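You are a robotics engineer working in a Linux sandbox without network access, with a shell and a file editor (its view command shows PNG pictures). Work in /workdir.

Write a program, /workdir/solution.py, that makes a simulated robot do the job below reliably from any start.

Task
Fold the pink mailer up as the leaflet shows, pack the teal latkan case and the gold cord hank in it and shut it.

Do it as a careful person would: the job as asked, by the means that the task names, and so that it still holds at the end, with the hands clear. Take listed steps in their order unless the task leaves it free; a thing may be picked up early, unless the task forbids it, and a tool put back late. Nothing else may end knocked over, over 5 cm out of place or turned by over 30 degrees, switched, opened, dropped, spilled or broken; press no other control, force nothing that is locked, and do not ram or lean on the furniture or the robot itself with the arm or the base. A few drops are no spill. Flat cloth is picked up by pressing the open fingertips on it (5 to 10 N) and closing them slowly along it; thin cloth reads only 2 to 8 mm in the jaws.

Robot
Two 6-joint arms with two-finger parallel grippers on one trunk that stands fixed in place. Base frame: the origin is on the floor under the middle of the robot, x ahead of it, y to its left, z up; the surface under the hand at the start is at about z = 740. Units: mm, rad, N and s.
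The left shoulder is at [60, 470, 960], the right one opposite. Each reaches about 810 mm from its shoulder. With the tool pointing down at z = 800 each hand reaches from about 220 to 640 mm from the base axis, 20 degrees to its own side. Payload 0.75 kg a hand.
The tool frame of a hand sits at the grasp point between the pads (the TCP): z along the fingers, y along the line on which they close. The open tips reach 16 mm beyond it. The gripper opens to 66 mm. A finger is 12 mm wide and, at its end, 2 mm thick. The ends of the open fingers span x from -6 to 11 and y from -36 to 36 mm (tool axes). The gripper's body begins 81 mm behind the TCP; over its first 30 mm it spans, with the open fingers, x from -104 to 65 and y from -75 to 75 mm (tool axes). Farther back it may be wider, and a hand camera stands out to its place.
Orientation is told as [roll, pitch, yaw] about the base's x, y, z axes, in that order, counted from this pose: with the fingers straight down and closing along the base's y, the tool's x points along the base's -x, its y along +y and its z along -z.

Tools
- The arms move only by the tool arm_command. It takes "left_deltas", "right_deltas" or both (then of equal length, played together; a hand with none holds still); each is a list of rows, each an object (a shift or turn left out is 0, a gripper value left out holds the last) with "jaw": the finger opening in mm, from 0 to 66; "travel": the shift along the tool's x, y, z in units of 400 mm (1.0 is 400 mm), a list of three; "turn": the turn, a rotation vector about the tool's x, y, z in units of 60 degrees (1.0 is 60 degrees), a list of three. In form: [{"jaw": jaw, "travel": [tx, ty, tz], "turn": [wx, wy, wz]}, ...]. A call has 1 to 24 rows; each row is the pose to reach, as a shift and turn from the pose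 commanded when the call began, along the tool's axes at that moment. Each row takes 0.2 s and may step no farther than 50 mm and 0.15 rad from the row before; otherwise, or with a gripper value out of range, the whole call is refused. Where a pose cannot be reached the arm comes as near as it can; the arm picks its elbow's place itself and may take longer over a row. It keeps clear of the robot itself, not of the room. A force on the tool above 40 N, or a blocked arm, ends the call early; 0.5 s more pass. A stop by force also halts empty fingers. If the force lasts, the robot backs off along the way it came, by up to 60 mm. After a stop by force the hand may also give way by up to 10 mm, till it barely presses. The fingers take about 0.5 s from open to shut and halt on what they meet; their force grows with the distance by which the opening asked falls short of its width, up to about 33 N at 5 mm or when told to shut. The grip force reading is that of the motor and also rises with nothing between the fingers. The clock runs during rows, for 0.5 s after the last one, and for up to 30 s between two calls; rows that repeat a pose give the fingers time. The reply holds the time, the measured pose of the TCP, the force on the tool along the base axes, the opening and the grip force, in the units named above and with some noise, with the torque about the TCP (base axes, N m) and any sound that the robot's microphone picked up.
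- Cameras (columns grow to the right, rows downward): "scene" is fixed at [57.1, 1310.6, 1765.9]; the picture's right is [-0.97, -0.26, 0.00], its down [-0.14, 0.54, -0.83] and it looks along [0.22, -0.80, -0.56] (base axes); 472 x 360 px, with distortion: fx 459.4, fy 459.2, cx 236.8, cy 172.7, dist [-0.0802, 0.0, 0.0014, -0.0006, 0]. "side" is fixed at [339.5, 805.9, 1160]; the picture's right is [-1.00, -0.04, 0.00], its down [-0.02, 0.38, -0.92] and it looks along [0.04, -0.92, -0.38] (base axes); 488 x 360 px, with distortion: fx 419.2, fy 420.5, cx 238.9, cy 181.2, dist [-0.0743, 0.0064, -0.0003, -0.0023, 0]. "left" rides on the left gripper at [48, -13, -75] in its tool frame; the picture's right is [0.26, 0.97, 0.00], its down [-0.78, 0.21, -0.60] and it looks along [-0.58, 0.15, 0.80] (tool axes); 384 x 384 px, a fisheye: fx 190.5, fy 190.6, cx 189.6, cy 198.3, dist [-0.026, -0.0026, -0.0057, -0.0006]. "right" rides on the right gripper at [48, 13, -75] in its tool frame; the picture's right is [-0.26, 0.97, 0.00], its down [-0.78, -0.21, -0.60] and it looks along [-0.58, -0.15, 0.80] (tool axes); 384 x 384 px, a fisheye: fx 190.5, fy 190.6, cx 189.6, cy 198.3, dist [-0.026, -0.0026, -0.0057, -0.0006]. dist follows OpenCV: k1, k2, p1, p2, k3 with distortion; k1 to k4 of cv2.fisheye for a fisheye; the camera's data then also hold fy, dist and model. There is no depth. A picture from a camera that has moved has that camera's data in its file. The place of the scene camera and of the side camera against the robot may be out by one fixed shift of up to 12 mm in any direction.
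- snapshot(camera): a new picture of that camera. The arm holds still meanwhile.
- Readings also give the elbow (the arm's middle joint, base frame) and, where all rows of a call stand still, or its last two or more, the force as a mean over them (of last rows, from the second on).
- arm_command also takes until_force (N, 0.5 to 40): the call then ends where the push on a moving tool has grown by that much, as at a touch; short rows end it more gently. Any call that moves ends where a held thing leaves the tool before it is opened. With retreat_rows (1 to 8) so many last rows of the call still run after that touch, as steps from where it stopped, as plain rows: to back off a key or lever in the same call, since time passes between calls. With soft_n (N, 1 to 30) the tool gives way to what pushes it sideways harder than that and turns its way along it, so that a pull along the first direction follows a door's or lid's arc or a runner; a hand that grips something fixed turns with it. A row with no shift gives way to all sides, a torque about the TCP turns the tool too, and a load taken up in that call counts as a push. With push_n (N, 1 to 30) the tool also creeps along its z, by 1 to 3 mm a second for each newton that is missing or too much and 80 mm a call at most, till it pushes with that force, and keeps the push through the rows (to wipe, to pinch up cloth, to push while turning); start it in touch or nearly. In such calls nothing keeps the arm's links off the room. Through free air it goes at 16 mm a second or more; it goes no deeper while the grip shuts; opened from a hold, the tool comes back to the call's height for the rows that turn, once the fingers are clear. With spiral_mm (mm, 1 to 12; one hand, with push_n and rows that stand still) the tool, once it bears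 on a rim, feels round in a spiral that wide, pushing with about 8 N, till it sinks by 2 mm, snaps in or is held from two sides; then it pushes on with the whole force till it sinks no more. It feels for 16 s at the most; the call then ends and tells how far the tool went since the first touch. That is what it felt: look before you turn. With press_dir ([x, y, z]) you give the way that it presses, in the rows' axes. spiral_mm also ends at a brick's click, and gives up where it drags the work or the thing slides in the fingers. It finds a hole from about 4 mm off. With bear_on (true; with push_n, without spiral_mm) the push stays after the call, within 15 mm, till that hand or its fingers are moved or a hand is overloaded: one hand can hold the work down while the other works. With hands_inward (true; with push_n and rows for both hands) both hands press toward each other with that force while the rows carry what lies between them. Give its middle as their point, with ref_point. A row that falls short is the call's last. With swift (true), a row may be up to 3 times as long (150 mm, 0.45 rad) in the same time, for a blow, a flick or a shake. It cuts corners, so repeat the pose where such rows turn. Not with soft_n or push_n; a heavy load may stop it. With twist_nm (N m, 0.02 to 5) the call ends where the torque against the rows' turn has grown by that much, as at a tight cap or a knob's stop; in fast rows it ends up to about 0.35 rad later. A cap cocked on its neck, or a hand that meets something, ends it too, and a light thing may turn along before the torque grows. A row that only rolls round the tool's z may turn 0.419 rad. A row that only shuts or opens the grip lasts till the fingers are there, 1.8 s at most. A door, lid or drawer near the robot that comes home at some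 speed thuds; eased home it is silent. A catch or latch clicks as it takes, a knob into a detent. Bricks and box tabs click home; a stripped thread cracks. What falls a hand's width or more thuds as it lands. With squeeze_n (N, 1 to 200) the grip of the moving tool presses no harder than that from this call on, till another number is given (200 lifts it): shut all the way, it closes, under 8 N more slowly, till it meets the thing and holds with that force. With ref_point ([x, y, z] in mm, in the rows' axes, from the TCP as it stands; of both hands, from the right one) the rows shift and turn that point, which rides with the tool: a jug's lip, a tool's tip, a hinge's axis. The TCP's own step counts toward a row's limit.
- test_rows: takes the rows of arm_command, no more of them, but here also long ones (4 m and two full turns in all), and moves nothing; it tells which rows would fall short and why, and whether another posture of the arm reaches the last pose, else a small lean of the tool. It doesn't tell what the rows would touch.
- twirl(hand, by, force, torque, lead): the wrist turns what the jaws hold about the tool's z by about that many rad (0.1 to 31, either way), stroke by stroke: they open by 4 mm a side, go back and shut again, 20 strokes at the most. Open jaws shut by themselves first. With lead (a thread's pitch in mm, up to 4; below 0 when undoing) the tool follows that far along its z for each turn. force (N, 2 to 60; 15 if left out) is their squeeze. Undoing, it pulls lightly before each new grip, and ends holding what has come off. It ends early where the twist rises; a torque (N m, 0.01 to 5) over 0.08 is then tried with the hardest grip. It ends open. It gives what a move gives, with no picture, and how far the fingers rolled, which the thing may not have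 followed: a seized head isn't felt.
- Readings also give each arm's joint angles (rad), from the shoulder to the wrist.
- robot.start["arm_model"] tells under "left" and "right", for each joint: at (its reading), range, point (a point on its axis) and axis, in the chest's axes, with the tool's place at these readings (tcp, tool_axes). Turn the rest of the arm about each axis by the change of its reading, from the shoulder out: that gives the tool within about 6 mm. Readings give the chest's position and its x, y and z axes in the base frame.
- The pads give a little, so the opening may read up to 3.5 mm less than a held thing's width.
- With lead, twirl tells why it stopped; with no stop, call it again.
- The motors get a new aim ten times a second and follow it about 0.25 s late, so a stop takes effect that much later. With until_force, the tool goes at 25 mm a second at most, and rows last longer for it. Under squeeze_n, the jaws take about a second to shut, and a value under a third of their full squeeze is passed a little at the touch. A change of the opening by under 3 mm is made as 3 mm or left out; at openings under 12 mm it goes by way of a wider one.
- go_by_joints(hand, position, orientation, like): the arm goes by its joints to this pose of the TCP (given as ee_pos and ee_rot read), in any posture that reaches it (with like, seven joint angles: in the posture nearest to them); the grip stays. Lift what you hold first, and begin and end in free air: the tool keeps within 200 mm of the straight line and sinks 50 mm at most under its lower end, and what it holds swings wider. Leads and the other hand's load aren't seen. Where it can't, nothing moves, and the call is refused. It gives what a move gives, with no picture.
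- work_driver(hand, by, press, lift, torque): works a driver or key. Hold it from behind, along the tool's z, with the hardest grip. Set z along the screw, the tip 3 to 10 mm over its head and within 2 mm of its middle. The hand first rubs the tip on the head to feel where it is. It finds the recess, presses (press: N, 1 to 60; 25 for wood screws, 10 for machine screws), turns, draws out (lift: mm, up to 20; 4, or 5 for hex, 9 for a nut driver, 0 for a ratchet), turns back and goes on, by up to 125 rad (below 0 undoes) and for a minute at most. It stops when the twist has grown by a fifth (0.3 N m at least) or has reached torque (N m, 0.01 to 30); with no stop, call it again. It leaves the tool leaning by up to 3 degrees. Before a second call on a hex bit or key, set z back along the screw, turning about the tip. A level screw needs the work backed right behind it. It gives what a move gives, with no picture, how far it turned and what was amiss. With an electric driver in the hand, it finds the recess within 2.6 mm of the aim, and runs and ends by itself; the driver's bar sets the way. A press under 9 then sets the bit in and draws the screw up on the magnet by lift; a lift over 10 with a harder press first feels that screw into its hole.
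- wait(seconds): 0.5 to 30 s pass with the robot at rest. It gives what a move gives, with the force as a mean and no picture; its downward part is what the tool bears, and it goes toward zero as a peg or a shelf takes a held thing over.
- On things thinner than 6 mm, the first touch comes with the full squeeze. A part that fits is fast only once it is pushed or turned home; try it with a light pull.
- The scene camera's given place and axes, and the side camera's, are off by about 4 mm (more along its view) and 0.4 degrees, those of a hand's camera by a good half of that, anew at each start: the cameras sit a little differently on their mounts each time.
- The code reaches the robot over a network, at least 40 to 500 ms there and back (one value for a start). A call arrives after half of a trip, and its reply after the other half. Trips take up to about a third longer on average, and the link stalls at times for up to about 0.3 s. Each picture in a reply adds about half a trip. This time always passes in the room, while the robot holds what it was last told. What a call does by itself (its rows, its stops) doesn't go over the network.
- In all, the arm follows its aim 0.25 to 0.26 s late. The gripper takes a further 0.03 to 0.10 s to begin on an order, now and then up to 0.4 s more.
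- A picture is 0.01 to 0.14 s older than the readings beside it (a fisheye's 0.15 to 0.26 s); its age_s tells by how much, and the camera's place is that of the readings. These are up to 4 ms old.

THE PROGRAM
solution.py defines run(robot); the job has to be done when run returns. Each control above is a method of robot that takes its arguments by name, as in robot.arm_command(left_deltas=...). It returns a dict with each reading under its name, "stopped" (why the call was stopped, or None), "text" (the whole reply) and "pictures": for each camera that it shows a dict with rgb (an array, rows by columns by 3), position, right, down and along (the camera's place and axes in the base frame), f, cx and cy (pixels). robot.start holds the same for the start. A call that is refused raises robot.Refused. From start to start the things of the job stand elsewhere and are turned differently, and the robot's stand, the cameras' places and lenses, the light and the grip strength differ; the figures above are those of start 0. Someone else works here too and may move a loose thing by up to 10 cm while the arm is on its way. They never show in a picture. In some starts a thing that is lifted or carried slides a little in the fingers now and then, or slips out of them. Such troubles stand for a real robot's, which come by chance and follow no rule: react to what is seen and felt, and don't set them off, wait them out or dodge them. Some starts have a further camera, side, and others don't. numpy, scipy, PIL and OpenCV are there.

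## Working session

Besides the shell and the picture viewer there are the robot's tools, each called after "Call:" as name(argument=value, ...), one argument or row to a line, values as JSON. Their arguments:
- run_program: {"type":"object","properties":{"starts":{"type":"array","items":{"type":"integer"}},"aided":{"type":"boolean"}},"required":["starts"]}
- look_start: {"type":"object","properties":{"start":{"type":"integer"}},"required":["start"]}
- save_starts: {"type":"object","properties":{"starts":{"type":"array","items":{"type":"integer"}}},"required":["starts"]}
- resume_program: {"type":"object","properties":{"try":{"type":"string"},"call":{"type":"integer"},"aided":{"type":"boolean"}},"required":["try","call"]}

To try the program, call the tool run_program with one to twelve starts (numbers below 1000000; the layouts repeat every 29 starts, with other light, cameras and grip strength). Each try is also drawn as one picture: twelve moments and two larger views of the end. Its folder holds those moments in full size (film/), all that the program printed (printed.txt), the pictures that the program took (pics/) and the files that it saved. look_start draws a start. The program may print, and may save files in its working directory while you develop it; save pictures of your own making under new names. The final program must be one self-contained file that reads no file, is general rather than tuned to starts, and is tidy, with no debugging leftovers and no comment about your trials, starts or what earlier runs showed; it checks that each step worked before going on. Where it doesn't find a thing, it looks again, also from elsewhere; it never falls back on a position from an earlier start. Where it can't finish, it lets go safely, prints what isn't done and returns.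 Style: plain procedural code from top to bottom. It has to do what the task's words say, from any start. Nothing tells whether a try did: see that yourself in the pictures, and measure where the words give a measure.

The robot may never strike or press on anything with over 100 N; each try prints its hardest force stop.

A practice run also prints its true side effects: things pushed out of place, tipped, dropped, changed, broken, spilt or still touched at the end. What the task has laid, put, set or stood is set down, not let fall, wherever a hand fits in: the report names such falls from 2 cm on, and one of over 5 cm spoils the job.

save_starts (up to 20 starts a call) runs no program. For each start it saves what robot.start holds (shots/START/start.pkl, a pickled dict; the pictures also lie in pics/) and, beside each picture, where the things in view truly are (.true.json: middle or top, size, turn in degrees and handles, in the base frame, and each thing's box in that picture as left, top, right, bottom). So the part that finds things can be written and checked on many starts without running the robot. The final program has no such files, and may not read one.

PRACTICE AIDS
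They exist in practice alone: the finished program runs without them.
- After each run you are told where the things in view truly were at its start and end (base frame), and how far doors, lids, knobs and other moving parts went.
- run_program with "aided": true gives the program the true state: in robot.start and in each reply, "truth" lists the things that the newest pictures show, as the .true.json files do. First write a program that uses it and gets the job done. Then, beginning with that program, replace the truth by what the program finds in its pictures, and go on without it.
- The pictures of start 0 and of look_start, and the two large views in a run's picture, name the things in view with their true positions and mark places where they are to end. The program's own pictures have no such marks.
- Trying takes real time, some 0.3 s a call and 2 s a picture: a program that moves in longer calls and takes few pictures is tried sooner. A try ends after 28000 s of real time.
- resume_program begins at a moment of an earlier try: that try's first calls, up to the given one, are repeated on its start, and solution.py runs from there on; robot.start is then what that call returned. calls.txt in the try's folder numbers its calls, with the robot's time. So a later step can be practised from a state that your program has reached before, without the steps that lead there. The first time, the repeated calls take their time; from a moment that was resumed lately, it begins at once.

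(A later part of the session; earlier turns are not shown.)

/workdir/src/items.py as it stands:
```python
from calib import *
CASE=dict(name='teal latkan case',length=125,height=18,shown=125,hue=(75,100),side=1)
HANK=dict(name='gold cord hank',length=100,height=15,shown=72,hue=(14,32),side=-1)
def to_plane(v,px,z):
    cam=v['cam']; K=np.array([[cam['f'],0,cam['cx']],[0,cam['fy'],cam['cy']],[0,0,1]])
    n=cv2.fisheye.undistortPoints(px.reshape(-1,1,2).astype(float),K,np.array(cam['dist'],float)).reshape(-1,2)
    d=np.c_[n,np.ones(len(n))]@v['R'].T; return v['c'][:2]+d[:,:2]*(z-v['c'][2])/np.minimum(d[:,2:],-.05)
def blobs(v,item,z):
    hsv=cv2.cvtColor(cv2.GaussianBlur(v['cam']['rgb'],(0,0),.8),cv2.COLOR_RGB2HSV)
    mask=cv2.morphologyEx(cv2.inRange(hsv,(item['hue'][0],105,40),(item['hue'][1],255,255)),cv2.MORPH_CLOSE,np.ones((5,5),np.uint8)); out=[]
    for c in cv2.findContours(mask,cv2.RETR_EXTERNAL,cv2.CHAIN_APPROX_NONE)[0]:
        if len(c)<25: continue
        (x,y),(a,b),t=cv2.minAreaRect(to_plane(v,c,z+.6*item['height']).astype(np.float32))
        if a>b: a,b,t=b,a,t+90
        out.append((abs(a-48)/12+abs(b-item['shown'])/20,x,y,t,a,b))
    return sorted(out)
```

```bash
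cd /workdir && cat src/fold.py
```

```text
from dev import *
from items import *
class Failed(Exception): pass
def cs(a): return np.array([np.cos(np.radians(a)),np.sin(np.radians(a))])
def key(name,s): return name+'RL'[s>0]
def ang(n): return W['ang'][n]
def know(**a): W['ang'].update(a)
def expect(**a): W['ang'].update(a); W['unsure']|=set(a)
def wait(t): W['read']=W['robot'].wait(seconds=t)
def width(s): return W['read'][HAND[s]+'_grip_width']
def can(h,p,R):
    a=W[h]; q,e=ik(a,p,R,a['q']+a['off']); q=q-a['off']
    return e<1e-3 and (q>a['rng'][:,0]+.05).all() and (q<a['rng'][:,1]-.05).all() and q[2]>.45 and abs(q[4])>.3
def picture(h):
    cam=snap(h); keep(h,cam); return cam
def views(*hands):
    wait(.5); return [prepare(picture(h),*eye(h,joints(h))) for h in hands or HANDS]
def see(*hands):
    if fake(): return
    V=views(*hands); unsure={n:ang(n) for n in W['unsure']}
    for reach in (24,120):
        b,a,fit=track(V,W['box'],W['ang'],unsure,reach); seen(b,a,fit,unsure)
        if fit>.5: W.update(box=b,ang=a,unsure=set()); return True
    return False
def eyes(spin=0): return (0,145,175,-10,20,spin,66)
def look(spin=0):
    mv(0,eyes(spin)); see()
def down(x,y,z,yaw=0,jaw=66,step=25):
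    R=rv([0,0,np.radians(yaw)])@R0; return (np.array([x,y,W['box'][3]-HALF+z])-R@tip(0,0),R,jaw,step)
def calibrate(poses,touch):
    V=[]; T_=[]
    for p in poses:
        mv(0,p+(66,)); wait(.5); V+=[(h,joints(h),picture(h),W['read'][h+'_grip_width']) for h in HANDS]
    r=bundle(V,W['box']); print('bundle',r,W['box'])
    if touch:
        P=lambda z,st=25,F=0:(0,110,z,0,10,0,0,0,st,(0,0,-F))
        mv(0,P(60),P(9),P(2.5,3),*[P(2.5,3,9)]*3); wait(.5); T_=[(h,joints(h)) for h in HANDS]; rep('touch',(1,0),(-1,0)); mv(0,P(5),P(60)); r=bundle(V,W['box'],T_,(3,3)); print('bundle',r,W['box'])
    return r
def spot(s,goal,u,v,lu,lv):
    b0=W['box'].copy()
    for p in [(u,v,lu,lv),(u,v,0,5),(30,v,0,0),(u,145,-8,lv+5),(u,190,-12,lv+8),(-30,195,-20,lv+12)]:
        ok=True
        for b in (goal,b0[:3]):
            W['box'][:3]=b; ok=ok and all(can(HAND[s],*T(s,p[0],p[1],z,p[2],p[3])[:2]) for z in (-10,100))
        if ok: return p
    raise Failed('the mailer is out of reach')
def drag(goal,u,v,lu,lv):
    b0=W['box'].copy(); P={s:spot(s,goal,u,v,lu,lv) for s in (1,-1)}; Q=lambda s,z,st=25,F=0:(*P[s][:2],z,*P[s][2:],0,0,0,st,(0,0,-F))
    mv2(*[[Q(s,100),Q(s,9),Q(s,2,4),Q(s,2,4,11)] for s in (1,-1)]); L=[];Rr=[]
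    for t in np.linspace(0,1,12)[1:]:
        W['box'][:3]=b0[:3]+t*(np.array(goal)-b0[:3]); L.append(T(1,*Q(1,2,10,11))); Rr.append(T(-1,*Q(-1,2,10,11)))
    both(L,Rr); rep('pulled',(1,0),(-1,0)); mv2(*[[Q(s,4),Q(s,100)] for s in (1,-1)])
def place(x,y,u=0,v=110,lu=0,lv=15,slack=1):
    for i in range(5):
        if (np.abs(W['box'][:3]-[x,y,0])<np.array([6,9,.05])*slack).all(): return
        drag([x,y,0],u,v,lu,lv); look()
    raise Failed('the mailer does not follow')
def hold(s,u,v,lu=0,lv=20,spin=0,push=(0,0,-16)):
    mv(s,(u,v,100,lu,lv,spin,0),(u,v,9,lu,lv,spin,0),(u,v,2.8,lu,lv,spin,0,0,4),(u,v,2.8,lu,lv,spin,0,0,4,push)); W['held']=(u,v,100,lu,lv,spin,0)
    rep('hold',(s,0))
def unhold(s): mv(s,W['held'][:2]+(5,)+W['held'][3:],W['held'],(0,150,110,0,15,W['held'][5],0))
def park(s,*spins): mv(s,*[(15,150,125,0,15,sp,0) for sp in spins or (0,)])
def flap_pose(u,v,out,side=0,lu=0):
    c,n=cs(out)
    return lambda xz,lv=12,st=6,j=30,F=(0,0): (u-n*xz[0],v+c*xz[0],xz[1]+1.4,-n*(lv-4)+lu,c*lv+side,out,j,1,st,(-n*F[0],c*F[0],F[1]))
def lift_edge(s,names,P,L,first,n):
    mv(s,P((L+10,100),12,25),P((L+10,6),12,25),P((L+6,-1.4),12,4,30,(0,-4)),P((L-1,-1.4),12,3,30,(-.4*n,-4)),P((L-1,-1.4),12,3,30,(-1.2*n,-4)),P((L-1,-1.4),12,3,30,(-n,0)),
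       *[P((L-1)*cs(a)-[0,1.4],12,8,30,-n*np.interp(a,[20,45],[1,.5])*cs(a)+n/5*cs(a+90)) for a in (1.5,3,4.5,6,7.5,9,11,13,15.5,18,21,24,*range(27,first+1,4))]); rep('lifted',(s or 1,1),(-s or -1,0))
    mv(s,*[P((L+14)*cs(a),12,12) for a in np.linspace(first-10,8,5)]); expect(**dict.fromkeys(names,18)); see(); rep('free')
def sweep(P,L,last,d,jaw=30,lean=28,force=2,first=8):
    path=[]
    for a in range(first,last+1,4):
        xz=L*cs(a)-d*cs(max(a,72)); path.append(P((xz[0],max(xz[1],1) if a<90 else xz[1]),np.interp(a,[72,150],[12,lean]),8,np.interp(a,[60,110],[jaw,30]),force*np.interp(a,[15,40,90,180],[0,.6,1,1.6])*cs(a+90)))
    return path
def back_ear(s):
    k=key('bear',s); P=flap_pose(84,90,0); L=51
    for i in range(4):
        if ang(k)>78: return
        place(308,-3,slack=2.5); park(s); hold(-s,30,48,0,14); first=8
        if ang(k)<30:
            for n in (8.5,10,11.5):
                if ang(k)<11: lift_edge(s,[k],P,L,56,n)
        else: first=int(ang(k)-12)//4*4
        if ang(k)>=11:
            path=sweep(P,L,184,14.3,first=first)
            if first>8: mv(s,path[0][:2]+(100,)+path[0][3:8])
            mv(s,*path[::2],path[-1]); rep('over',(s,1),(-s,0)); wait(6+8*i)
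            mv(s,*[p[:8]+(14,) for p in path[:-29:-4]],P((L+4)*cs(65),12,14)); expect(**{k:88})
        mv(s,P((L*.8,100),12,25)); unhold(-s); look()
    raise Failed('a back ear is not folded')
def ear_grip(s,a,jaw,back=0,step=8,push=(0,0,0),tilt=12):
    RB=boxframe(W['box'])[1]; Q=rv([0,-np.radians(a),0])@rv([-s*np.radians(tilt),0,0])
    R=RB@Q@rv([0,np.radians(W['grip'][0]),0])@rv([0,0,W['grip'][1]*s])@R0
    return (B(56.5,s*90,1.4)+RB@Q@[38,0,32]+RB@[-.35*back,0,back],R,jaw,step,RB@np.array(push))
def raise_back(s,a0,a1,rel=38,spin=0,push=0):
    h=HAND[s]; W['grip']=(rel,np.radians(spin))
    go(h,ear_grip(s,a0,56,60,25),ear_grip(s,a0,56,0,15)); go(h,ear_grip(s,a0,0)); rep('gripped',(s,0))
    go(h,ear_grip(s,a0,0,0,8,(0,0,-push)),*[ear_grip(s,a,0,0,8,(0,0,-push)) for a in np.linspace(a0,a1,12)]); rep('raised',(s,0),(-s,0))
def leave_back(s,a1,a0):
    h=HAND[s]
    if a0!=a1: go(h,*[ear_grip(s,a,0) for a in np.linspace(a1,a0,6)])
    go(h,ear_grip(s,a0,56)); go(h,ear_grip(s,a0,56,70,25)); rep('left')
def back_set():
    for i in range(3):
        if ang('back')>38: return
        place(306,-5,slack=1.5); hold(1,-8,44,-15,17); raise_back(-1,ang('back'),90+4*i,38,0,4); wait(15); leave_back(-1,90+4*i,56); park(-1); unhold(1); expect(back=43); look(); rep('set')
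    raise Failed('the back wall is not up')
def front_ear(s,dwell=14):
    def P(a,r=33,z=44,j=56,st=9): return (-62+r*cs(a)[1],90+r*cs(a)[0],z,-8,10,90,j,-1,st)
    H=lambda lu:(-20,30,2.8,lu,20,0,0,0,4,(-2,0,-16))
    park(s,90); hold(-s,-20,30,0,20,0,(0,0,-16)); mv(-s,H(-15))
    mv(s,P(-32,38,110,56,25),P(-32,38,44,56,20),*[P(a) for a in range(-15,91,15)]); mv(-s,H(0)); rep('half',(s,-1))
    mv(s,P(105),P(120),*[(-35.5,62,44,-8,10,90,j,-1,6) for j in (44,32,25,25)]); rep('pushed',(s,-1),(-s,0)); wait(dwell)
    mv(s,*[(u,62,44,-8,10,90,j,1,6) for u,j in ((-60,34),(-59,44),(-58,54),(-57,62),(-57,62),(-63,62))],(-66,62,110,-8,10,90,62,1,25)); expect(**{key('fear',s):88})
    unhold(-s); park(s,0); look(); rep('free')
def front_lift(N=9,first=45):
    L=62
    def P(xz,st=8,F=(0,0),side=0,turn=8):
        return (-56.5-xz[0]-5*cs(max(turn,0))[1],18+5*cs(side)[0],xz[1]+1.4-5*cs(side)[1],-8,side,90+turn,66,1,st,(-F[0],.25*F[0],F[1]))
    H=lambda n,z=2.8,F=20:(17,19,z,0,28,0,0,0,4,(-.6*n,-.2*n,-F))
    def up(a,n=N,side=0,turn=8): return P((L-1)*cs(a)-[0,1.4],8,-n*cs(a)+2*cs(a+90),side,turn)
    mv2([P((L+10,100),25),P((L+10,6),25)],[H(0,60,0)[:8]+(25,),H(0,9,0)[:8]+(15,)])
    for l,r in [(P((L+6,-1.4),4,(0,-4)),H(0,2.8,0)),(P((L+3,-1.4),4,(0,-4)),H(0))]: mv2([l],[r])
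    K=((.4,4),(.8,4),(1.1,4),(1.1,2),(1,0)); mv2([P((L-1,-1.4),3,(-k*N,-z)) for k,z in K],[H(k*N) for k,z in K]); rep('pushed',(1,1),(-1,0))
    mv(1,*[up(a) for a in (1.5,3,4.5,6,7.5,9)]); rep('lifted',(1,1))
    mv(1,*[up(9,N,sd) for sd in range(2,21,2)]); rep('rolled',(1,1))
    mv(1,*[up(9,N,20,t) for t in range(6,-7,-2)]); rep('turned',(1,1))
    for A in ((11,13,15.5,18,21,24),range(27,first+1,3)):
        n=[N*np.interp(a,[20,45],[1,.5]) for a in A]
        mv2([up(a,k,20,-6) for a,k in zip(A,n)],[H(k) for k in n]); rep('lifted',(1,1),(-1,0))
    mv2([P((L+14)*cs(a),12,(0,0),20,0) for a in np.linspace(first-10,10,5)],[H(0)]); expect(front=14); see(); rep('free')
    mv(-1,(17,19,3,0,28,0,0),(17,28,12,0,24,0,0)); rep('let go',(-1,0))
def front_over(last,first):
    P=flap_pose(-56.5,42,90,18); path=sweep(P,62,last,21,66,18,5.5,first)
    mv(-1,(17,37,9,0,20,0,0),(17,37,2.8,0,20,0,0,0,3),(17,37,2.8,0,20,0,0,0,4,(-4,0,-18))); W['held']=(17,37,100,0,20,0,0); rep('hold',(-1,0))
    if first>8: mv(1,path[0][:2]+(100,)+path[0][3:8])
    for part in (path[:4],path[4:-14:2],path[-14::2]+path[-1:]):
        if part: mv(1,*part); rep('sweep',(1,1),(-1,0))
    wait(20); rep('held',(1,1))
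    mv(1,*[p[:8]+(14,) for p in path[:-14:-4]],P((18,46),14,14,50),P((26,60),12,14,60),P((26,100),12,25,60)); expect(front=86)
def front_wall():
    last=140
    for i in range(5):
        if ang('front')>83.5: return
        place(383,0,-5,105,-5,12,1+.3*(i>0)); park(1,0,90)
        if ang('front')<8:
            front_lift(9+i)
            if ang('front')>=8: front_over(last,8)
            else: mv(1,(-130,40,100,-8,10,90,66)); W['held']=(17,28,100,0,24,0,0); mv(-1,W['held']); W['held']=None
        else:
            last+=4; mv(-1,(17,37,100,0,20,0,0)); front_over(last,max(int(ang('front')-16)//4*4,12))
        if W['held']: unhold(-1)
        park(1,90,0); look(); rep('front')
    raise Failed('the front wall is not up')
def set_tops(u=6):
    LR=((1,1),(-1,1)); P=flap_pose(u,160,0,0,0); lift_edge(0,['innerL','innerR'],P,63,59,8)
    need('innerL',9); need('innerR',9)
    path=sweep(P,63,76,24); mv(0,*path[::2],path[-1])
    Q=lambda v,z,lv,j,F=0,H=0,st=6:(u,v,z,0,lv,0,j,-1,st,(0,-H,-F))
    mv(0,Q(143,25,8,28),Q(143,8,8,28),Q(143,4,8,28,0,0,3),Q(143,4,8,21,0,2),Q(142,4,8,21,0,4),Q(141,4,8,21,0,6),Q(141,4,8,21,0,6)); rep('centred',*LR); know(innerL=60,innerR=60,topL=14,topR=14); see()
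    mv(0,Q(141.5,2.8,6,21,14,6))
    mv(0,*[Q(142,2.8,lv,j,15,H) for lv,j,H in ((4,20,6),(-3,19,7),(-10,18,10),(-17,15,14),(-23,12,18)) for _ in range(4)]); rep('pushed',*LR)
    wait(20); rep('dwell',*LR)
    mv(0,Q(142,2.8,-23,14,10,0),Q(140,2.8,-15,28,6),Q(138,3,-5,44,2),Q(136,8,2,54)); mv(0,Q(136,30,5,56,st=15),Q(136,100,5,56,st=25)); know(innerL=6,innerR=6); expect(topL=72,topR=72); look(); rep('open')
def need(name,lo,hi=999):
    if not lo<=ang(name)<=hi: raise Failed(f'{name} is {ang(name)}')
def hold_back(s):
    raise_back(s,ang('back'),91,60,-179,12); expect(back=88); a=91
    for i in range(3):
        see(); e=88.5-ang('back')
        if abs(e)<1.5: break
        a+=e; go(HAND[s],ear_grip(s,a,0,0,8,(0,0,-12))); expect(back=88.5); rep('trim',(s,0))
def deep(lv,j,ask=None,F=0,z=26,u=-20,lu=-20): return (u,94.8,z,lu,lv,0,j,1,6,(0,0,-F),ask)
def pinch_side(s):
    mv(s,deep(22,32,z=32,u=-36,lu=-9),deep(12,32,z=32,u=-34,lu=-13),deep(4,33,z=29,u=-26,lu=-18),deep(-4,34)); rep('deep',(s,1))
    mv(s,*[deep(-5,28,24,2,24)]*2,*[deep(-6,23,14,2,24)]*2)
    for i in range(8):
        mv(s,*[deep(-6,max(width(s)-4,10),0,2,24)]*4); rep('toggle',(s,1))
        if width(s)<11: break
    else: raise Failed('a side wall does not fold in')
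    mv(s,*[deep(-5,10,0,0)]*2); know(**{key('outer',s):90,key('top',s):85,key('inner',s):95,key('fear',s):90,key('bear',s):90})
def ratchet(s):
    clicks=W['clicks']
    for i in range(6):
        mv(s,*[deep(-4,10,9.5,0,28)]*3,deep(5,10,9.5,0,28)); mv(s,*[deep(5,10,0,0,28)]*4,*[deep(-6,10,0,4,27)]*2); rep('stroke',(s,1))
        if W['clicks']>=clicks+2 or fake(): return
    raise Failed('no click')
def wall_pose(v,z,lv,jaw,F=(0,0),f=1,st=6): return (-30,93.3+v,z,np.interp(lv,[5,20],[-12,-8]),lv,0,jaw,f,st,(0,*F))
def raise_outer(s,last=80,dwell=10):
    f0=np.clip(ang(key('top',s))+ang(key('inner',s)),78,95)
    def P(a,j=0,r=38,F=0,st=8):
        f=min(max(f0,a+62),116); return (-34,*((93.3,1.4)+63*cs(a)+r*cs(f)),-12,90-f,0,j,0,st,(0,*F*cs(a+90)))
    mv(s,P(0,44,125,0,25),P(0,44,75,0,25),P(0,44)); mv(s,*[P(0)]*4); rep('gripped',(s,0),(-s,0))
    mv(s,*[P(a,0,38,3) for a in range(4,last+1,4)]); rep('raised',(s,0),(-s,0)); wait(dwell)
    mv(s,*[P(a) for a in np.linspace(last,44,6)],*[P(44,40)]*3,P(44,40,80,0,15)); mv(s,eyes()); expect(**{key('outer',s):43})
def roll(s):
    P=wall_pose
    mv(s,P(110,90,45,60,st=25),P(88,32,45,60,st=20),P(44,31,45,60,st=8)); rep('straddle',(s,1))
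    mv(s,P(30,40,45,60),P(12,45,45,60),P(3.5,44,45,60)); rep('upright',(s,1))
    mv(s,P(3.5,38,38,62),P(3.5,33,30,62),P(3.5,32,22,62)); rep('over',(s,1))
    mv(s,*[P(np.interp(j,[20,56],[1.5,3]),32,22,j) for j in range(56,27,-4)]); rep('hooked',(s,1)); know(**{key('outer',s):90,key('top',s):80,key('inner',s):80})
def side_walls():
    park(1); hold(-1,12,34,0,18,0,(0,-2,-15)); raise_outer(1); unhold(-1); look(); need('outerL',30)
    park(-1,0,-90,-179); hold_back(-1); roll(1); pinch_side(1); ratchet(1)
    mv(1,*[deep(-4,10,9.5,0,28)]*3,deep(3,10,9.5,0,28)); mv(1,*[deep(3,10,0,0,28)]*4,deep(3,10,0,8,28)); rep('holding',(1,1)); know(front=89,back=90)
    leave_back(-1,91,91); park(-1,-179,-90,0); mv(-1,eyes()); see(); rep('parked',(1,1))
    raise_outer(-1); see(); need('outerR',30); roll(-1); pinch_side(-1); ratchet(-1)
    mv(0,*[deep(-3,10,9.5,0,28)]*3,deep(3,30,30,0,28)); rep('open',(1,1),(-1,1))
    mv(0,deep(5,30,30,0,60,-32),(-40,110,130,-15,10,0,30)); look(); rep('up')
def find_item(it):
    s=it['side']; h=HAND[s]
    for x,y in (it.get('at',(390,s*320)),(400,s*240),(470,s*400),(300,s*400),(300,s*240)):
        for i in range(3):
            go(h,down(np.clip(x+40,300,500),y,170)); found=blobs(views(h)[0],it,W['box'][3]) if not fake() else [(0,x,y,90,0,0)]; print(found[:1])
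            if not found or found[0][0]>7: break
            miss=np.hypot(found[0][1]-x,found[0][2]-y); x,y=found[0][1:3]
            if found[0][0]<1 and miss<70: it.update(at=(x,y),yaw=found[0][3]); return
    raise Failed(f'the {it["name"]} is not found')
def grab(it):
    s=it['side']; h=HAND[s]; z=it['height']-10
    for i in range(4):
        find_item(it); x,y=it['at']; yaw=s*((s*(it['yaw']-90)+110)%180-110)
        go(h,down(*(x,y)+15*cs(yaw),110,yaw)); found=blobs(views(h)[0],it,W['box'][3]) if not fake() else [(0,x,y,yaw+90,0,0)]; print(found[:1])
        if not found or found[0][0]>1.3 or np.hypot(found[0][1]-x,found[0][2]-y)>15: continue
        x,y=found[0][1:3]; yaw+=(found[0][3]-yaw)%180-90
        go(h,down(x,y,70,yaw),down(x,y,z+15,yaw),down(x,y,z,yaw,66,5)); go(h,*[down(x,y,z,yaw,0)]*6,squeeze_n=12); rep('gripped',(s,0))
        if 40<width(s)<50 or fake(): return x,y,z,yaw
        go(h,*[down(x,y,z,yaw)]*3,down(x,y,110,yaw),squeeze_n=200)
    raise Failed(f'the {it["name"]} cannot be gripped')
def clear_item(it):
    s=it['side']; h=HAND[s]
    for i in range(3):
        find_item(it); c,n=np.abs(cs(it['yaw']))
        if s*it['at'][1]-23*n-it['length']/2*c>265: return
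        x,y,z,yaw=grab(it); it['at']=x1,y1=np.clip(x,340,410),s*max(s*y,320)
        go(h,down(x,y,z+9,yaw,0,5),down(x1,y1,z+9,yaw,0,15),down(x1,y1,z+9,0,0),down(x1,y1,z,0,0,4)); rep('moved',(s,0))
        go(h,*[down(x1,y1,z)]*3,down(x1,y1,110),squeeze_n=200)
def pack(it,below,lean=20,at=20):
    s=it['side']; h=HAND[s]; x,y,z,yaw=grab(it)
    low=below+z+13; A=lambda d,j=0,st=15:(at-d*cs(lean)[1],0,low+d*cs(lean)[0],-lean,0,-90,j,0,st)
    go(h,down(x,y,40,yaw,0,10),down(x,y,120,yaw,0),T(s,-30,220,130,-lean/2,0,-90,0),T(s,*A(115,0,25))); rep('above',(s,0))
    mv(s,A(15),A(0,0,5),A(0)); rep('down',(s,0)); print(tru().get(it['name']))
    mv(s,*[A(0,52)]*3,squeeze_n=200); mv(s,A(15,52,5),A(115,52),(-30,170,140,-10,5,-45,52),(-30,170,140,0,10,0,52)); rep('packed'); look()
def front_pose(z,j,F=0,st=25,back=0): return (-57-back,22+.23*(z-42),z,-1,13,90,j,0,st,(0,0,-F))
def hold_front(s):
    P=front_pose
    mv(s,(-75,190,130,0,10,0,30),(-75,190,130,0,10,90,30),P(100,30,back=20),P(80,30),P(42,30,0,12)); mv(s,*[P(42,0)]*4,P(42,0,8)); rep('front held',(s,0))
def free_front(s):
    P=front_pose
    mv(s,*[P(43,26)]*3,P(80,26,0,15),P(100,26,back=20),(-75,190,130,0,10,90,30),(-75,190,140,0,10,0,40))
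def lid_pose(s,uz,lean,jaw,f=0,F=0,st=8,v=35,lv=14,ask=None):
    RB=boxframe(W['box'])[1]; R=RB@rv([0,-np.radians(lean),0])@rv([-s*np.radians(lv),0,0])@rv([0,0,-s*np.pi/2])@R0
    return (B(uz[0],s*v,uz[1])-R@tip(f*s,jaw),R,jaw if ask is None else ask,st,np.array([0,0,-F]))
HINGE=np.array([56.5,64.3]); RIDGE=HINGE+[0,109.6]
def break_tuck(s,last=80):
    h=HAND[s]; P=lambda f,j,d=4,F=0,st=8:lid_pose(s,RIDGE+d*cs(90+f),f,j,0,F,st,35+.25*d)
    mv(s,(-40,190,200,0,10,-90,40),(20,110,250,0,14,-90,40)); go(h,P(0,40,72,0,20),P(0,40)); go(h,*[P(0,0)]*4,P(0,0,4,10)); rep('gripped',(s,0))
    go(h,*[P(f,0,4,10) for f in range(10,last+1,10)]); rep('bent',(s,0)); wait(5)
    go(h,P(60,0,4,6),P(42,0),*[P(42,30)]*3,P(42,30,80,0,15),P(30,30,90,0,15)); expect(tuck=42); see(); rep('free')
def vee(s,lam,f,F=0,r=85,d=39):
    a=HINGE+109.6*cs(90+lam)+d*cs(90+lam+f)+1.4*cs(lam+f); b=HINGE+r*cs(90+lam)+1.4*cs(lam); e=b-a
    return lid_pose(s,b,np.degrees(np.arctan2(e[1],e[0])),np.hypot(*e),1,F,6)
def fold_tuck(s):
    h=HAND[s]; P=lambda f,d=39,st=8:lid_pose(s,RIDGE+d*cs(90+f)+1.4*cs(f),np.interp(f,[90,120],[0,-6]),np.interp(f,[90,125],[62,42]),-1,np.interp(f,[40,70,100,125],[0,4,4,0]),st)
    go(h,lid_pose(s,(16,245),0,62,-1,0,15),lid_pose(s,(25,218),0,62,-1,0,15),*[P(f) for f in range(45,91,9)]); rep('swept',(s,-s))
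    go(h,*[P(f) for f in range(100,126,5)],*[vee(s,0,128)]*3); rep('vee',(s,s))
def wing(s,last=166,dwell=15,w=38):
    def G(a,j,z=137,st=8,f=0,lu=0,spin=None,off=0):
        uv=np.array([56.5,82])+w*cs(a+90)+off*cs(a); return (*uv,z,lu,-.45*lu,a-90 if spin is None else spin,j,f,st)
    mv(s,(-20,190,190,0,5,0,40),(56.5,190,185,0,0,-90,40),G(0,40,175,15),G(0,40)); mv(s,*[G(0,0)]*4); rep('gripped',(s,0))
    mv(s,*[G(a,0,spin=a-90+min(a,10)) for a in range(5,46,5)]); rep('twist',(s,0),(-s,0))
    mv(s,*[G(a,0,spin=a-80) for a in range(50,86,5)]); rep('twist',(s,0),(-s,0))
    Q=lambda a,j=40:G(a,j,135,8,1,np.interp(a,[85,140],[0,-22]),np.interp(a,[85,140],[5,-15]),np.interp(a,[85,150],[1.4,6]))
    mv(s,*[Q(85,j) for j in (10,20,30,40)],*[Q(a) for a in np.linspace(90,last,10)]); rep('over',(s,1),(-s,0)); wait(dwell); rep('dwell')
    mv(s,*[Q(a) for a in np.linspace(last,85,6)],G(85,40,135,8,1,0,5,12),G(85,40,185,15,1,0,5,12),(-30,170,190,0,10,0,40)); expect(**{key('wing',s):91}); rep('wing')
def shut_lid(s):
    h=HAND[s]; P=lambda lam,F,lean,jaw:lid_pose(s,HINGE+r*cs(90+lam)+1.4*cs(lam),lean,jaw,1,F,6)
    for A in ((0,3,6,10,15,20),range(25,46,5)): go(h,*[vee(s,a,128,np.interp(a,[0,4,20,60],[3,8,6,3])) for a in A]); rep('lid',(s,s))
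    W['box'][:2]-=18*cs(np.degrees(W['box'][2])); know(tuck=145); expect(lid=34); see()
    p,R=where(h); t=inbox(p+R@tip(1,width(s)))[::2]-HINGE; r=np.hypot(*t); a0=np.degrees(np.arctan2(-t[0],t[1]))+1; print('r',r,'a0',a0)
    go(h,*[P(a,4,a-26,W[h]['jaw']) for a in np.linspace(a0,72,8)]); rep('lid',(s,s))
    go(h,P(72,2,35,40),P(73,2,20,50),P(74,2,6,58)); rep('opened',(s,s))
    go(h,*[P(a,3,6,58) for a in (80,80,85,85,88,88,90,90)],*[P(90,10,6,58)]*3); rep('press',(s,s))
    go(h,P(90,0,6,58),P(80,0,6,58)); mv(s,(-20,35,130,0,10,-90,58),(-20,200,160,0,10,-45,58)); know(tuck=89); expect(lid=91)
def opening(robot):
    devbegin(robot); eyes_begin(); W.update(ang=dict.fromkeys(HINGES,0.),unsure=set(),clicks=0)
    W['box']=find_blank([prepare(robot.start['pictures'][h],*eye(h,joints(h))) for h in HANDS]); b=W['box'].copy(); rep('found')
    for h in HANDS: home(h,[350,SIDE[h]*200,900],R0)
    V=[]
    for x,y,z,e in ((370,140,930,(-15,10,0)),(390,130,860,(-15,5,-35)),(330,140,880,(-5,-10,30))):
        both(*[[([x,b[1]*.5+s*y,z],deg(s*e[0],e[1],s*e[2]),66)] for s in (1,-1)]); wait(.5); V+=[(h,joints(h),picture(h),W['read'][h+'_grip_width']) for h in HANDS]
    print('bundle',bundle(V,b),W['box']); sync()
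    for it in (CASE,HANK): it.pop('at',0); clear_item(it)
    both(*[[([350,k*170+b[1]*.5,920],deg(-15*k,5,0),66)] for k in (1,-1)]); see()
    place(310,0,slack=2.5); calibrate([(0,145,175,-10,20,0),(-10,110,40,-15,5,30),(70,110,120,0,0,0),(10,130,110,-10,10,-80)],True); sync(); look()
def closing():
    for s in (1,-1):
        hold_front(-s); see(); wing(s); free_front(-s); look(-35); need(key('wing',s),70)
    mv(-1,(-30,190,170,-10,22,-20,66)); break_tuck(1); need('tuck',25); fold_tuck(1); shut_lid(1); look(); wait(10); rep('end')
def part1(robot):
    opening(robot); place(308,-3); back_ear(1); back_ear(-1); back_set(); front_wall()
    for s in (1,-1): place(383,0,0,120,0,15,2); front_ear(s); need(key('fear',s),70)
def part2():
    place(360,3,0,120,0,15); set_tops(); need('topL',45); need('topR',45); side_walls()
def part3(): pack(CASE,2.8); pack(HANK,20.8); closing()
def job(robot): part1(robot); part2(); part3()
def guarded(f,*a):
    import traceback,time; t=time.time(); tolog()
    try: f(*a); say('DONE',W['robot'].n,W.get('clicks'),round(time.time()-t))
    except BaseException as e:
        print(traceback.format_exc()); say('FAILED',W['robot'].n,repr(e)[:150],[x.name for x in traceback.extract_tb(e.__traceback__)][2:6],round(time.time()-t))
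```

```bash
cd /workdir && cat src/kin.py src/motion.py src/model.py src/dev.py
```

```text
import numpy as np
from scipy.spatial.transform import Rotation as Rot
R0=np.diag([-1.,1,-1])
def rv(w): return Rot.from_rotvec(w).as_matrix()
def eul(e): return Rot.from_euler('xyz',e).as_matrix()@R0
def pose(r,h): return np.array(r[h+'_ee_pos']), eul(r[h+'_ee_rot'])
J6=[0,1,3,4,5,6]
def mkarm(start,h):
    m=start['arm_model'][h]; c=np.array([0,0,960.])
    ax=np.array(m['axis'])[J6]; ax/=np.linalg.norm(ax,axis=1,keepdims=True)
    return dict(at=np.array(m['at'])[J6],pt=np.array(m['point'])[J6]+c,ax=ax,tcp=np.array(m['tcp'])+c,R=Rot.from_matrix(np.array(m['tool_axes']).T).as_matrix(),rng=np.array(m['range'])[J6])
def fk(a,q,jac=False):
    R=np.eye(3); t=np.zeros(3); A=[];P=[]
    for j in range(6):
        A.append(R@a['ax'][j]); P.append(R@a['pt'][j]+t)
        Q=rv(a['ax'][j]*(q[j]-a['at'][j])); t=t+R@(a['pt'][j]-Q@a['pt'][j]); R=R@Q
    p=R@a['tcp']+t
    if not jac: return p,R@a['R']
    A=np.array(A); return p,R@a['R'],np.vstack([np.cross(A,p-np.array(P)).T,A.T])
def ik(a,p,R,q):
    q=np.array(q,float)
    for i in range(50):
        p1,R1,J=fk(a,q,True); e=np.r_[(p-p1)/300,Rot.from_matrix(R@R1.T).as_rotvec()]; J[:3]/=300
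        if np.abs(e).max()<1e-6: break
        d=np.linalg.solve(J.T@J+1e-5*np.eye(6),J.T@e); q+=d*min(1,0.3/np.abs(d).max())
    return q,np.abs(e).max()
import re
import numpy as np
from kin import *
HANDS=('left','right'); SIDE={'left':1,'right':-1}
SAG=np.array([0,18,5.5,0,.5,0])/1000; DRAG=np.array([4.5,16,11.5,7,7,6])/1000
SOFT=np.array([5.9,4.9,3.0,15,6.2,40])/1e6
W={}; CHECK=[None]
class Stopped(Exception): pass
def log3(R): return Rot.from_matrix(R).as_rotvec()
def joints(h): return np.array(W['read'][h+'_joint angles'])[J6]
def begin(robot):
    W.update(robot=robot,read=robot.start)
    for h in HANDS:
        a=mkarm(robot.start,h); W[h]=a
        a.update(off=np.zeros(6),q=a['at'].copy(),way=np.zeros(6),cmd=fk(a,a['at']),jaw=66.,bias=np.zeros(6))
def where(h): return fk(W[h],joints(h)+W[h]['off'])
def aim(h): return fk(W[h],W[h]['q']+W[h]['off'])
def home(h,p,R):
    a=W[h]; q,e=ik(a,np.array(p,float),R,a['q']); 
    r=W['robot'].go_by_joints(hand=h,position=[float(x) for x in p],orientation=[float(x) for x in Rot.from_matrix(R@R0.T).as_euler('xyz')]); W['read']=r
    a.update(q=q,cmd=(np.array(p,float),R),way=np.zeros(6))
def rows_for(h,path):
    a=W[h]; out=[]
    for p,R,jaw,F in path:
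        q,e=ik(a,p,R,a['q']+a['off']); q=q-a['off']
        if e>1e-3 or (q<a['rng'][:,0]+.02).any() or (q>a['rng'][:,1]-.02).any() or q[2]<.3: raise RuntimeError(f'{h} cannot reach {p.round()} {q.round(2)} {e}')
        bend=SOFT*(F@fk(a,q,True)[2][:3]); a['way']=np.clip(a['way']+(q+bend-a['q']-a.get('bend',0))/.002,-1,1); a.update(q=q,bend=bend,push=F)
        if jaw is not None: a['jaw']=jaw
        out.append((*fk(a,q+bend-SAG-a['bias']+DRAG*a['way']),a['jaw']))
    return out
def play(paths,**kw):
    n=max(len(p) for p in paths.values())
    if W.get('check'): CHECK[0](paths)
    C={h:rows_for(h,list(paths[h])+[paths[h][-1]]*(n-len(paths[h]))) if h in paths else [(*W[h].get('goal',W[h]['cmd']),W[h]['jaw'])]*n for h in HANDS}
    for h in HANDS: W[h]['goal']=C[h][-1][:2]
    i=0
    while i<n:
        last={h:W[h]['cmd'] for h in HANDS}; D={h:[] for h in HANDS}; at=[]
        for m in range(i,n):
            k=int(max(max(np.linalg.norm(C[h][m][0]-last[h][0])/48,np.linalg.norm(log3(last[h][1].T@C[h][m][1]))/.145) for h in C))+1
            for h in C:
                p,R,j=C[h][m]; p0,Ra=last[h]
                D[h]+=[(p0+(p-p0)*(t+1)/k,Ra@rv(log3(Ra.T@R)*(t+1)/k),j) for t in range(k)]; last[h]=(p,R)
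            at+=[m]*(k-1)+[m+1]
        size=-(-len(at)//-(-len(at)//24)); arg={}
        for h in D:
            p0,Ra=W[h]['cmd']
            arg[h+'_deltas']=[dict(jaw=float(j),travel=(Ra.T@(p-p0)/400).tolist(),turn=(log3(Ra.T@R)/(np.pi/3)).tolist()) for p,R,j in D[h][:size]]
            W[h]['cmd']=D[h][size-1][:2]
        r=W['robot'].arm_command(**arg,**kw); W['read']=r
        if r['stopped']:
            print('STOPPED',r['stopped'][:70])
            for h in D: W[h]['cmd']=fk(W[h],joints(h)-SAG)
            if 'left the tool' in r['stopped']:
                row=int(re.search(r'row (\d+)',r['stopped'])[1]); i=min(at[row-3] if row>2 else i,n-1); continue
            for h in D: W[h].update(q=joints(h),push=np.zeros(3),bend=0,goal=W[h]['cmd'])
            raise Stopped(r['stopped'])
        i=at[size-1]
    return r
def route(h,pts,step=25,turn=.1):
    """pts: list of (p,R[,jaw[,step]])"""
    p0,Ra=aim(h); out=[]; F0=W[h].get('push',np.zeros(3))
    for w in pts:
        p,R=np.array(w[0],float),w[1]; jaw=w[2] if len(w)>2 else None; st=w[3] if len(w)>3 else step
        F=w[4] if len(w)>4 else np.zeros(3)
        r=log3(Ra.T@R); k=int(max(np.linalg.norm(p-p0)/st,np.linalg.norm(r)/turn,np.linalg.norm(F-F0)/6))+1
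        out+=[(p0+(p-p0)*(i+1)/k,Ra@rv(r*(i+1)/k),jaw,F0+(F-F0)*(i+1)/k) for i in range(k)]; p0,Ra,F0=p,R,F
    return out
def go(h,*pts,step=25,**kw): return play({h:route(h,pts,step)},**kw)
def both(L,Rr,step=25,**kw): return play({'left':route('left',L,step),'right':route('right',Rr,step)},**kw)
def snap(c):
    r=W['robot'].snapshot(camera=c); W['truth']=r.get('truth'); return r['pictures'][c]
def deg(*e): return eul(np.radians(e))
import numpy as np, cv2
from kin import rv, Rot
HALF=1.4
def build():
    P={}
    def add(n,par,piv,ax,poly): P[n]=dict(parent=par,pivot=np.array([*piv,0.]),axis=np.array([*ax,0.]),poly=np.array([[u,v,0.] for u,v in poly]))
    def sym(h): return h+[(u,-v) for u,v in h[::-1]]
    add('base',None,(0,0),(0,1),sym([(-56.5,93.3),(56.5,93.3)]))
    add('front','base',(-56.5,0),(0,1),sym([(-109.4,3),(-112.6,7.7),(-118.7,10),(-118.7,90),(-56.5,90)]))
    add('back','base',(56.5,0),(0,-1),sym([(56.5,90),(119.4,90)]))
    add('lid','back',(119.4,0),(0,-1),sym([(119.4,82),(229,82)]))
    add('tuck','lid',(229,0),(0,-1),sym([(229,77.2),(265,76.8),(275,73.6),(282,66.4),(285,57)]))
    for s,k in ((1,'L'),(-1,'R')):
        def side(n,par,v,poly): add(n+k,par if par in P else par+k,(0,s*v),(s,0),[(a,s*b) for a,b in poly])
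        side('fear','front',90,[(-60,90),(-116.7,90),(-115.5,115.5),(-101.3,141.3),(-60,141.3)])
        side('bear','back',90,[(60,90),(116.7,90),(115.5,115.5),(101.3,141.3),(60,141.3)])
        side('outer','base',93.3,[(-57.5,93.3),(57.5,93.3),(57.5,156.3),(-57.5,156.3)])
        side('top','outer',156.3,[(-53.5,156.3),(53.5,156.3),(53.5,163.2),(-53.5,163.2)])
        side('inner','top',163.2,[(-53.5,163.2),(53.5,163.2),(50.8,222.8),(40,222.8),(39,225.5),(20,225.5),(19,222.8),(-19,222.8),(-20,225.5),(-39,225.5),(-40,222.8),(-50.8,222.8)])
        side('wing','lid',82,[(123,82),(222.5,82),(203.2,135),(168.6,135),(152.5,125.7),(138.3,113.5),(127.6,99.3)])
    return P
PANELS=build()
def frames(ang):
    F={}
    for n,p in PANELS.items():
        if p['parent'] is None: F[n]=(np.eye(3),np.zeros(3)); continue
        R,t=F[p['parent']]; Q=rv(p['axis']*np.radians(ang.get(n,0.)))
        F[n]=(R@Q,t+R@(p['pivot']-Q@p['pivot']))
    return F
def lens(cam,X):
    x,y,z=X[...,0],X[...,1],X[...,2]; k=cam['dist']
    if cam['model']=='fisheye':
        r=np.hypot(x,y)+1e-9; th=np.minimum(np.arctan2(r,z),1.45); t2=th*th
        s=th*(1+t2*(k[0]+t2*(k[1]+t2*(k[2]+t2*k[3]))))/r; a,b=x*s,y*s
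    else:
        z=np.maximum(z,1e-3); a,b=x/z,y/z; r2=np.minimum(a*a+b*b,1.5); g=1+r2*(k[0]+r2*(k[1]+r2*k[4]))
        a,b=a*g+2*k[2]*a*b+k[3]*(r2+2*a*a), b*g+k[2]*(r2+2*b*b)+2*k[3]*a*b
    return np.stack([cam['f']*a+cam['cx'],cam['fy']*b+cam['cy']],-1)
def campose(cam): return np.array(cam['position'],float), Rot.from_matrix(np.array([cam['right'],cam['down'],cam['along']]).T).as_matrix()
def samp(img,p): return cv2.remap(img,p[...,0].astype(np.float32),p[...,1].astype(np.float32),cv2.INTER_LINEAR)
import pickle,os
from calib import *
np.set_printoptions(precision=1,suppress=True,linewidth=200)
SHORT={'front wall':'front','back wall':'back','lid':'lid','tuck flap':'tuck'}
for s,k in (('left','L'),('right','R')):
    for a,b in (('front ear','fear'),('back ear','bear'),('outer wall','outer'),('wall top','top'),('inner wall','inner'),('lid wing','wing')): SHORT[s+' '+a]=b+k
def tru(r=None):
    t=(r or W['read']).get('truth') or []; t=t['things'] if isinstance(t,dict) else t
    return {x['name']:x for x in t}
def tbox(r=None):
    T=tru(r); m=T['pink mailer']; y=np.radians(m['yaw']+90); A=[];Bb=[]
    for n,p in (('left outer wall',(0,93.3)),('right outer wall',(0,-93.3)),('front wall',(-56.5,0)),('back wall',(56.5,0))):
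        if 'pink mailer '+n in T: A.append(p);Bb.append(T['pink mailer '+n]['pivot'][:2])
    if len(A)==4:
        A=np.array(A);Bb=np.array(Bb); c=Bb.mean(0); Bb=Bb-c; y2=np.arctan2((A[:,0]*Bb[:,1]-A[:,1]*Bb[:,0]).sum(),(A*Bb).sum()); return np.r_[c,y2]
    return np.array([m['centre'][0],m['centre'][1],y])
def tang(r=None):
    W.setdefault('tang',{}).update({SHORT[n[12:]]:t['now'] for n,t in tru(r).items() if 'now' in t and n[12:] in SHORT}); return W['tang']
def fake(): return isinstance(W['robot'].r,Fake)
def sync():
    if tru(): W['delta']=W['box'][:3]-tbox(); print('delta',W['delta']*[1,1,57.3])
def seen(b,a,fit,unsure):
    if 'pink mailer' not in tru(): return print(f'  see fit {fit:.2f}',b[:3]*[1,1,57.3],{h:round(a[h]) for h in unsure})
    t=tang(); print(f'  see#{W["robot"].n} fit {fit:.2f}',(b[:3]-tbox()-W.get('delta',0))*[1,1,57.3],' '.join(f"{h}{'*'*(h in unsure)}={t[h]:.0f}{a[h]-t[h]:+.0f}" for h in t if abs(a[h]-t[h])>3.5 or h in unsure))
def keep(c,cam):
    import inspect; tag='/'.join(f.function for f in inspect.stack()[1:8] if f.function not in ('picture','views','see','look','run','job','<module>','<listcomp>')); os.makedirs('shots',exist_ok=True)
    pickle.dump(dict(cam=cam,name=c,tag=tag,q=joints(c),ang=dict(tang()),est=dict(W['ang']),unsure=set(W['unsure']),box=W['box'].copy(),tbox=tbox() if 'pink mailer' in tru() else None,truth=tru(),W={k:W.get(k) for k in ('left','right','delta')},read=W['read']),open(f'shots/{W["robot"].n}.pkl','wb'))
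def B(u,v,z=0):
    o,R=boxframe(W['box']); return o+R@np.array([u,v,z-HALF])
def inbox(p):
    o,R=boxframe(W['box']); return R.T@(p-o)+[0,0,HALF]
def tip(f,jaw): return np.array([2.5,f*jaw/2,17.])
def T(s,u,v,z,lu=0,lv=0,spin=0,jaw=0,f=0,step=25,push=(0,0,0),ask=None):
    """tool pose of the hand on side s, given for the left side and mirrored"""
    R=boxframe(W['box'])[1]@rv(np.radians([-lv*s,lu,0]))@rv([0,0,np.radians(spin*s)])@R0
    return (B(u,v*s,z)-R@tip(f*s,jaw),R,jaw if ask is None else ask,step,boxframe(W['box'])[1]@(np.array(push)*[1,s,1]))
HAND={1:'left',-1:'right'}
def mv(s,*pts,**kw): return go(HAND[s],*[T(s,*p) for p in pts],**kw) if s else mv2(pts,**kw)
def mv2(L,Rr=None,**kw): return both([T(1,*p) for p in L],[T(-1,*p) for p in (Rr or L)],**kw)
def rep(tag,*hs):
    if isinstance(W['robot'].r,Fake): return print('#',W['robot'].n,tag,end='; ')
    mark(); r=W['read']; s=f'#{W["robot"].n} {tag}:'
    for sd,f in hs:
        h=HAND[sd]; p,R=where(h); j=r[h+'_grip_width']; s+=f' {h[0]} tip{inbox(p+R@tip(f*sd,j))} e{p-aim(h)[0]} F{np.array(r[h+"_force"])} j{j}'
    m=tru().get('pink mailer'); A={k:round(v) for k,v in tang().items()}; a=' '.join(f'{k}={v}' for k,v in sorted(A.items()) if v!=W.get('said',{}).get(k,0))
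    if m: b=tbox(); s+=f' box({b[0]:.0f},{b[1]:.0f},{np.degrees(b[2]):.1f})'+(f' z{m["centre"][2]:.0f} tilt{m.get("tilt")}' if m.get('tilt') or m['centre'][2]>742.5 else '')
    print(s,a,W.pop('heard','')); W['said']=A
class Counted:
    def __init__(s,r,n): s.r=r; s.n=n; s.start=r.start; s.Refused=r.Refused
    def __getattr__(s,k):
        def f(**kw):
            r=getattr(s.r,k)(**kw); s.n+=1
            if 'left_ee_pos' in r: W['read']=r if r.get('truth') or not W['read'].get('truth') else {**r,'truth':W['read']['truth']}
            for l in r['text'].split('\n'):
                if any(w in l for w in ('sound','heard','short','click','thud','reach','near')): W['heard']=W.get('heard','')+f' [{s.n}: {l[:150]}]'
            W['clicks']=W.get('clicks',0)+sum(l.count('click') for l in r['text'].split('\n') if l.startswith('heard'))
            W['last']=r; mark()
            return r
        return f
def tolog():
    import sys; sys.stdout=open('log.txt','w',buffering=1)
def say(*a):
    import sys; print(*a); print(*a,file=sys.__stdout__)
def devbegin(robot): W.clear(); begin(Counted(robot,0)); W['check']=True
def resume(robot,run,n):
    import glob
    W.update(pickle.load(open(glob.glob(f'/workdir/runs/{run}*')[0]+f'/st/{n}.pkl','rb'))); W['robot']=Counted(robot,n); W['check']=True
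def mark():
    os.makedirs('st',exist_ok=True); pickle.dump({k:v for k,v in W.items() if k not in('robot','last')},open(f'st/{W["robot"].n}.pkl','wb'))
# ---- clearance checker
def hand_boxes(jaw):
    w=max(jaw/2+42,56); Bx=[('rail',(-30,30),(-w,w),(-112,-81)),('d405',(-104,-30),(-24,24),(-135,-83)),('eye',(30,65),(-13-14,13+14),(-95,-68)),('motor',(-35,35),(-35,35),(-235,-112))]
    for s in (1,-1):
        for x,y,z in (((-27,32),(7,38),(-81,-63)),((-27,32),(6,31),(-63,-45)),((-20,18),(4,23),(-45,-25))): Bx.append(('fing',x,tuple(sorted(s*(jaw/2+np.array(y)))),z))
    return [b[0] for b in Bx],np.array([b[1:] for b in Bx],float)
def cloud(Bx):
    P=[]
    for b in Bx:
        g=np.stack(np.meshgrid(*[np.linspace(a,c,int((c-a)/18)+2) for a,c in b]),-1).reshape(-1,3); P.append(g)
    return np.vstack(P)
def bdist(P,Bx):
    d=np.abs(P[:,None]-Bx.mean(2))-(Bx[:,:,1]-Bx[:,:,0])/2
    return np.linalg.norm(np.maximum(d,0),axis=2)+np.minimum(d.max(2),0)
def panel_points():
    out={}
    for n,p in PANELS.items():
        Q=p['poly']; lo,hi=Q.min(0),Q.max(0); G=[(u,v,0) for u in np.arange(lo[0],hi[0],14) for v in np.arange(lo[1],hi[1],14) if cv2.pointPolygonTest(Q[:,:2].astype(np.float32),(u,v),False)>=0]
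        out[n]=np.vstack([G]+[np.linspace(a,b,int(np.linalg.norm(b-a)/10)+2) for a,b in zip(Q,np.roll(Q,-1,0))])
    return out
PP=panel_points()
def check(paths):
    n=max(len(p) for p in paths.values()); worst={}; q={h:W[h]['q']+W[h]['off'] for h in HANDS}; jaw={h:W[h]['jaw'] for h in HANDS}
    PX=None
    if 'box' in W:
        F=frames(W['ang']); o,RB=boxframe(W['box']); PX=np.vstack([o+(PP[k]@F[k][0].T+F[k][1])@RB.T for k in PP]); PN=[k for k in PP for _ in PP[k]]
    def note(k,d,i):
        if d<worst.get(k,(1e9,))[0]: worst[k]=(round(float(d),2 if 'q4' in k else None),i)
    for i in range(n):
        S={}
        for h in HANDS:
            if h in paths:
                p,R,j=paths[h][min(i,len(paths[h])-1)][:3]; jaw[h]=jaw[h] if j is None else j; q[h],e=ik(W[h],p,R,q[h]); note(h[0]+' q4',abs(q[h][4]),i)
            else: p,R=aim(h)
            S[h]=(p,R,*hand_boxes(jaw[h]))
        if i%2 and i<n-1: continue
        for h in paths:
            p,R,N,Bx=S[h]; C=p+cloud(Bx)@R.T; note(h[0]+' table',C[:,2].min()-740,i); note(h[0]+' platform',np.maximum(C[:,0]-180,C[:,2]-833).min(),i)
            p2,R2,N2,B2=S[HANDS[1-HANDS.index(h)]]; D=bdist((C-p2)@R2,B2); note('hands '+N2[D.min(0).argmin()],D.min(),i)
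            if PX is not None:
                D=bdist((PX-p)@R,Bx); a,b=np.unravel_index(D.argmin(),D.shape); note(f'{h[0]} {N[b]}-{PN[a]}',D.min(),i)
    bad={k:v for k,v in worst.items() if v[0]<(.3 if 'q4' in k else 12 if 'hands' in k else -20 if any('fing-'+w in k for w in ('inner','outer','top')) else 0 if 'fing' in k else 3)}
    if bad: print(f'\n   near at #{W["robot"].n+1} of {n} rows:',bad)
CHECK[0]=check
class Fake:
    """kinematic stand-in for dry runs"""
    Refused=Exception
    def __init__(s,start): s.start=start
    def arm_command(s,**kw):
        r=dict(W['read']); r['stopped']=None; r['text']=''
        for h in HANDS:
            q=np.zeros(7); q[J6]=W[h]['q']; r[h+'_joint angles']=q; r[h+'_grip_width']=W[h]['jaw']
        return r
    def wait(s,**kw): return s.arm_command()
    def snapshot(s,camera): return dict(s.arm_command(),pictures={camera:None})
```

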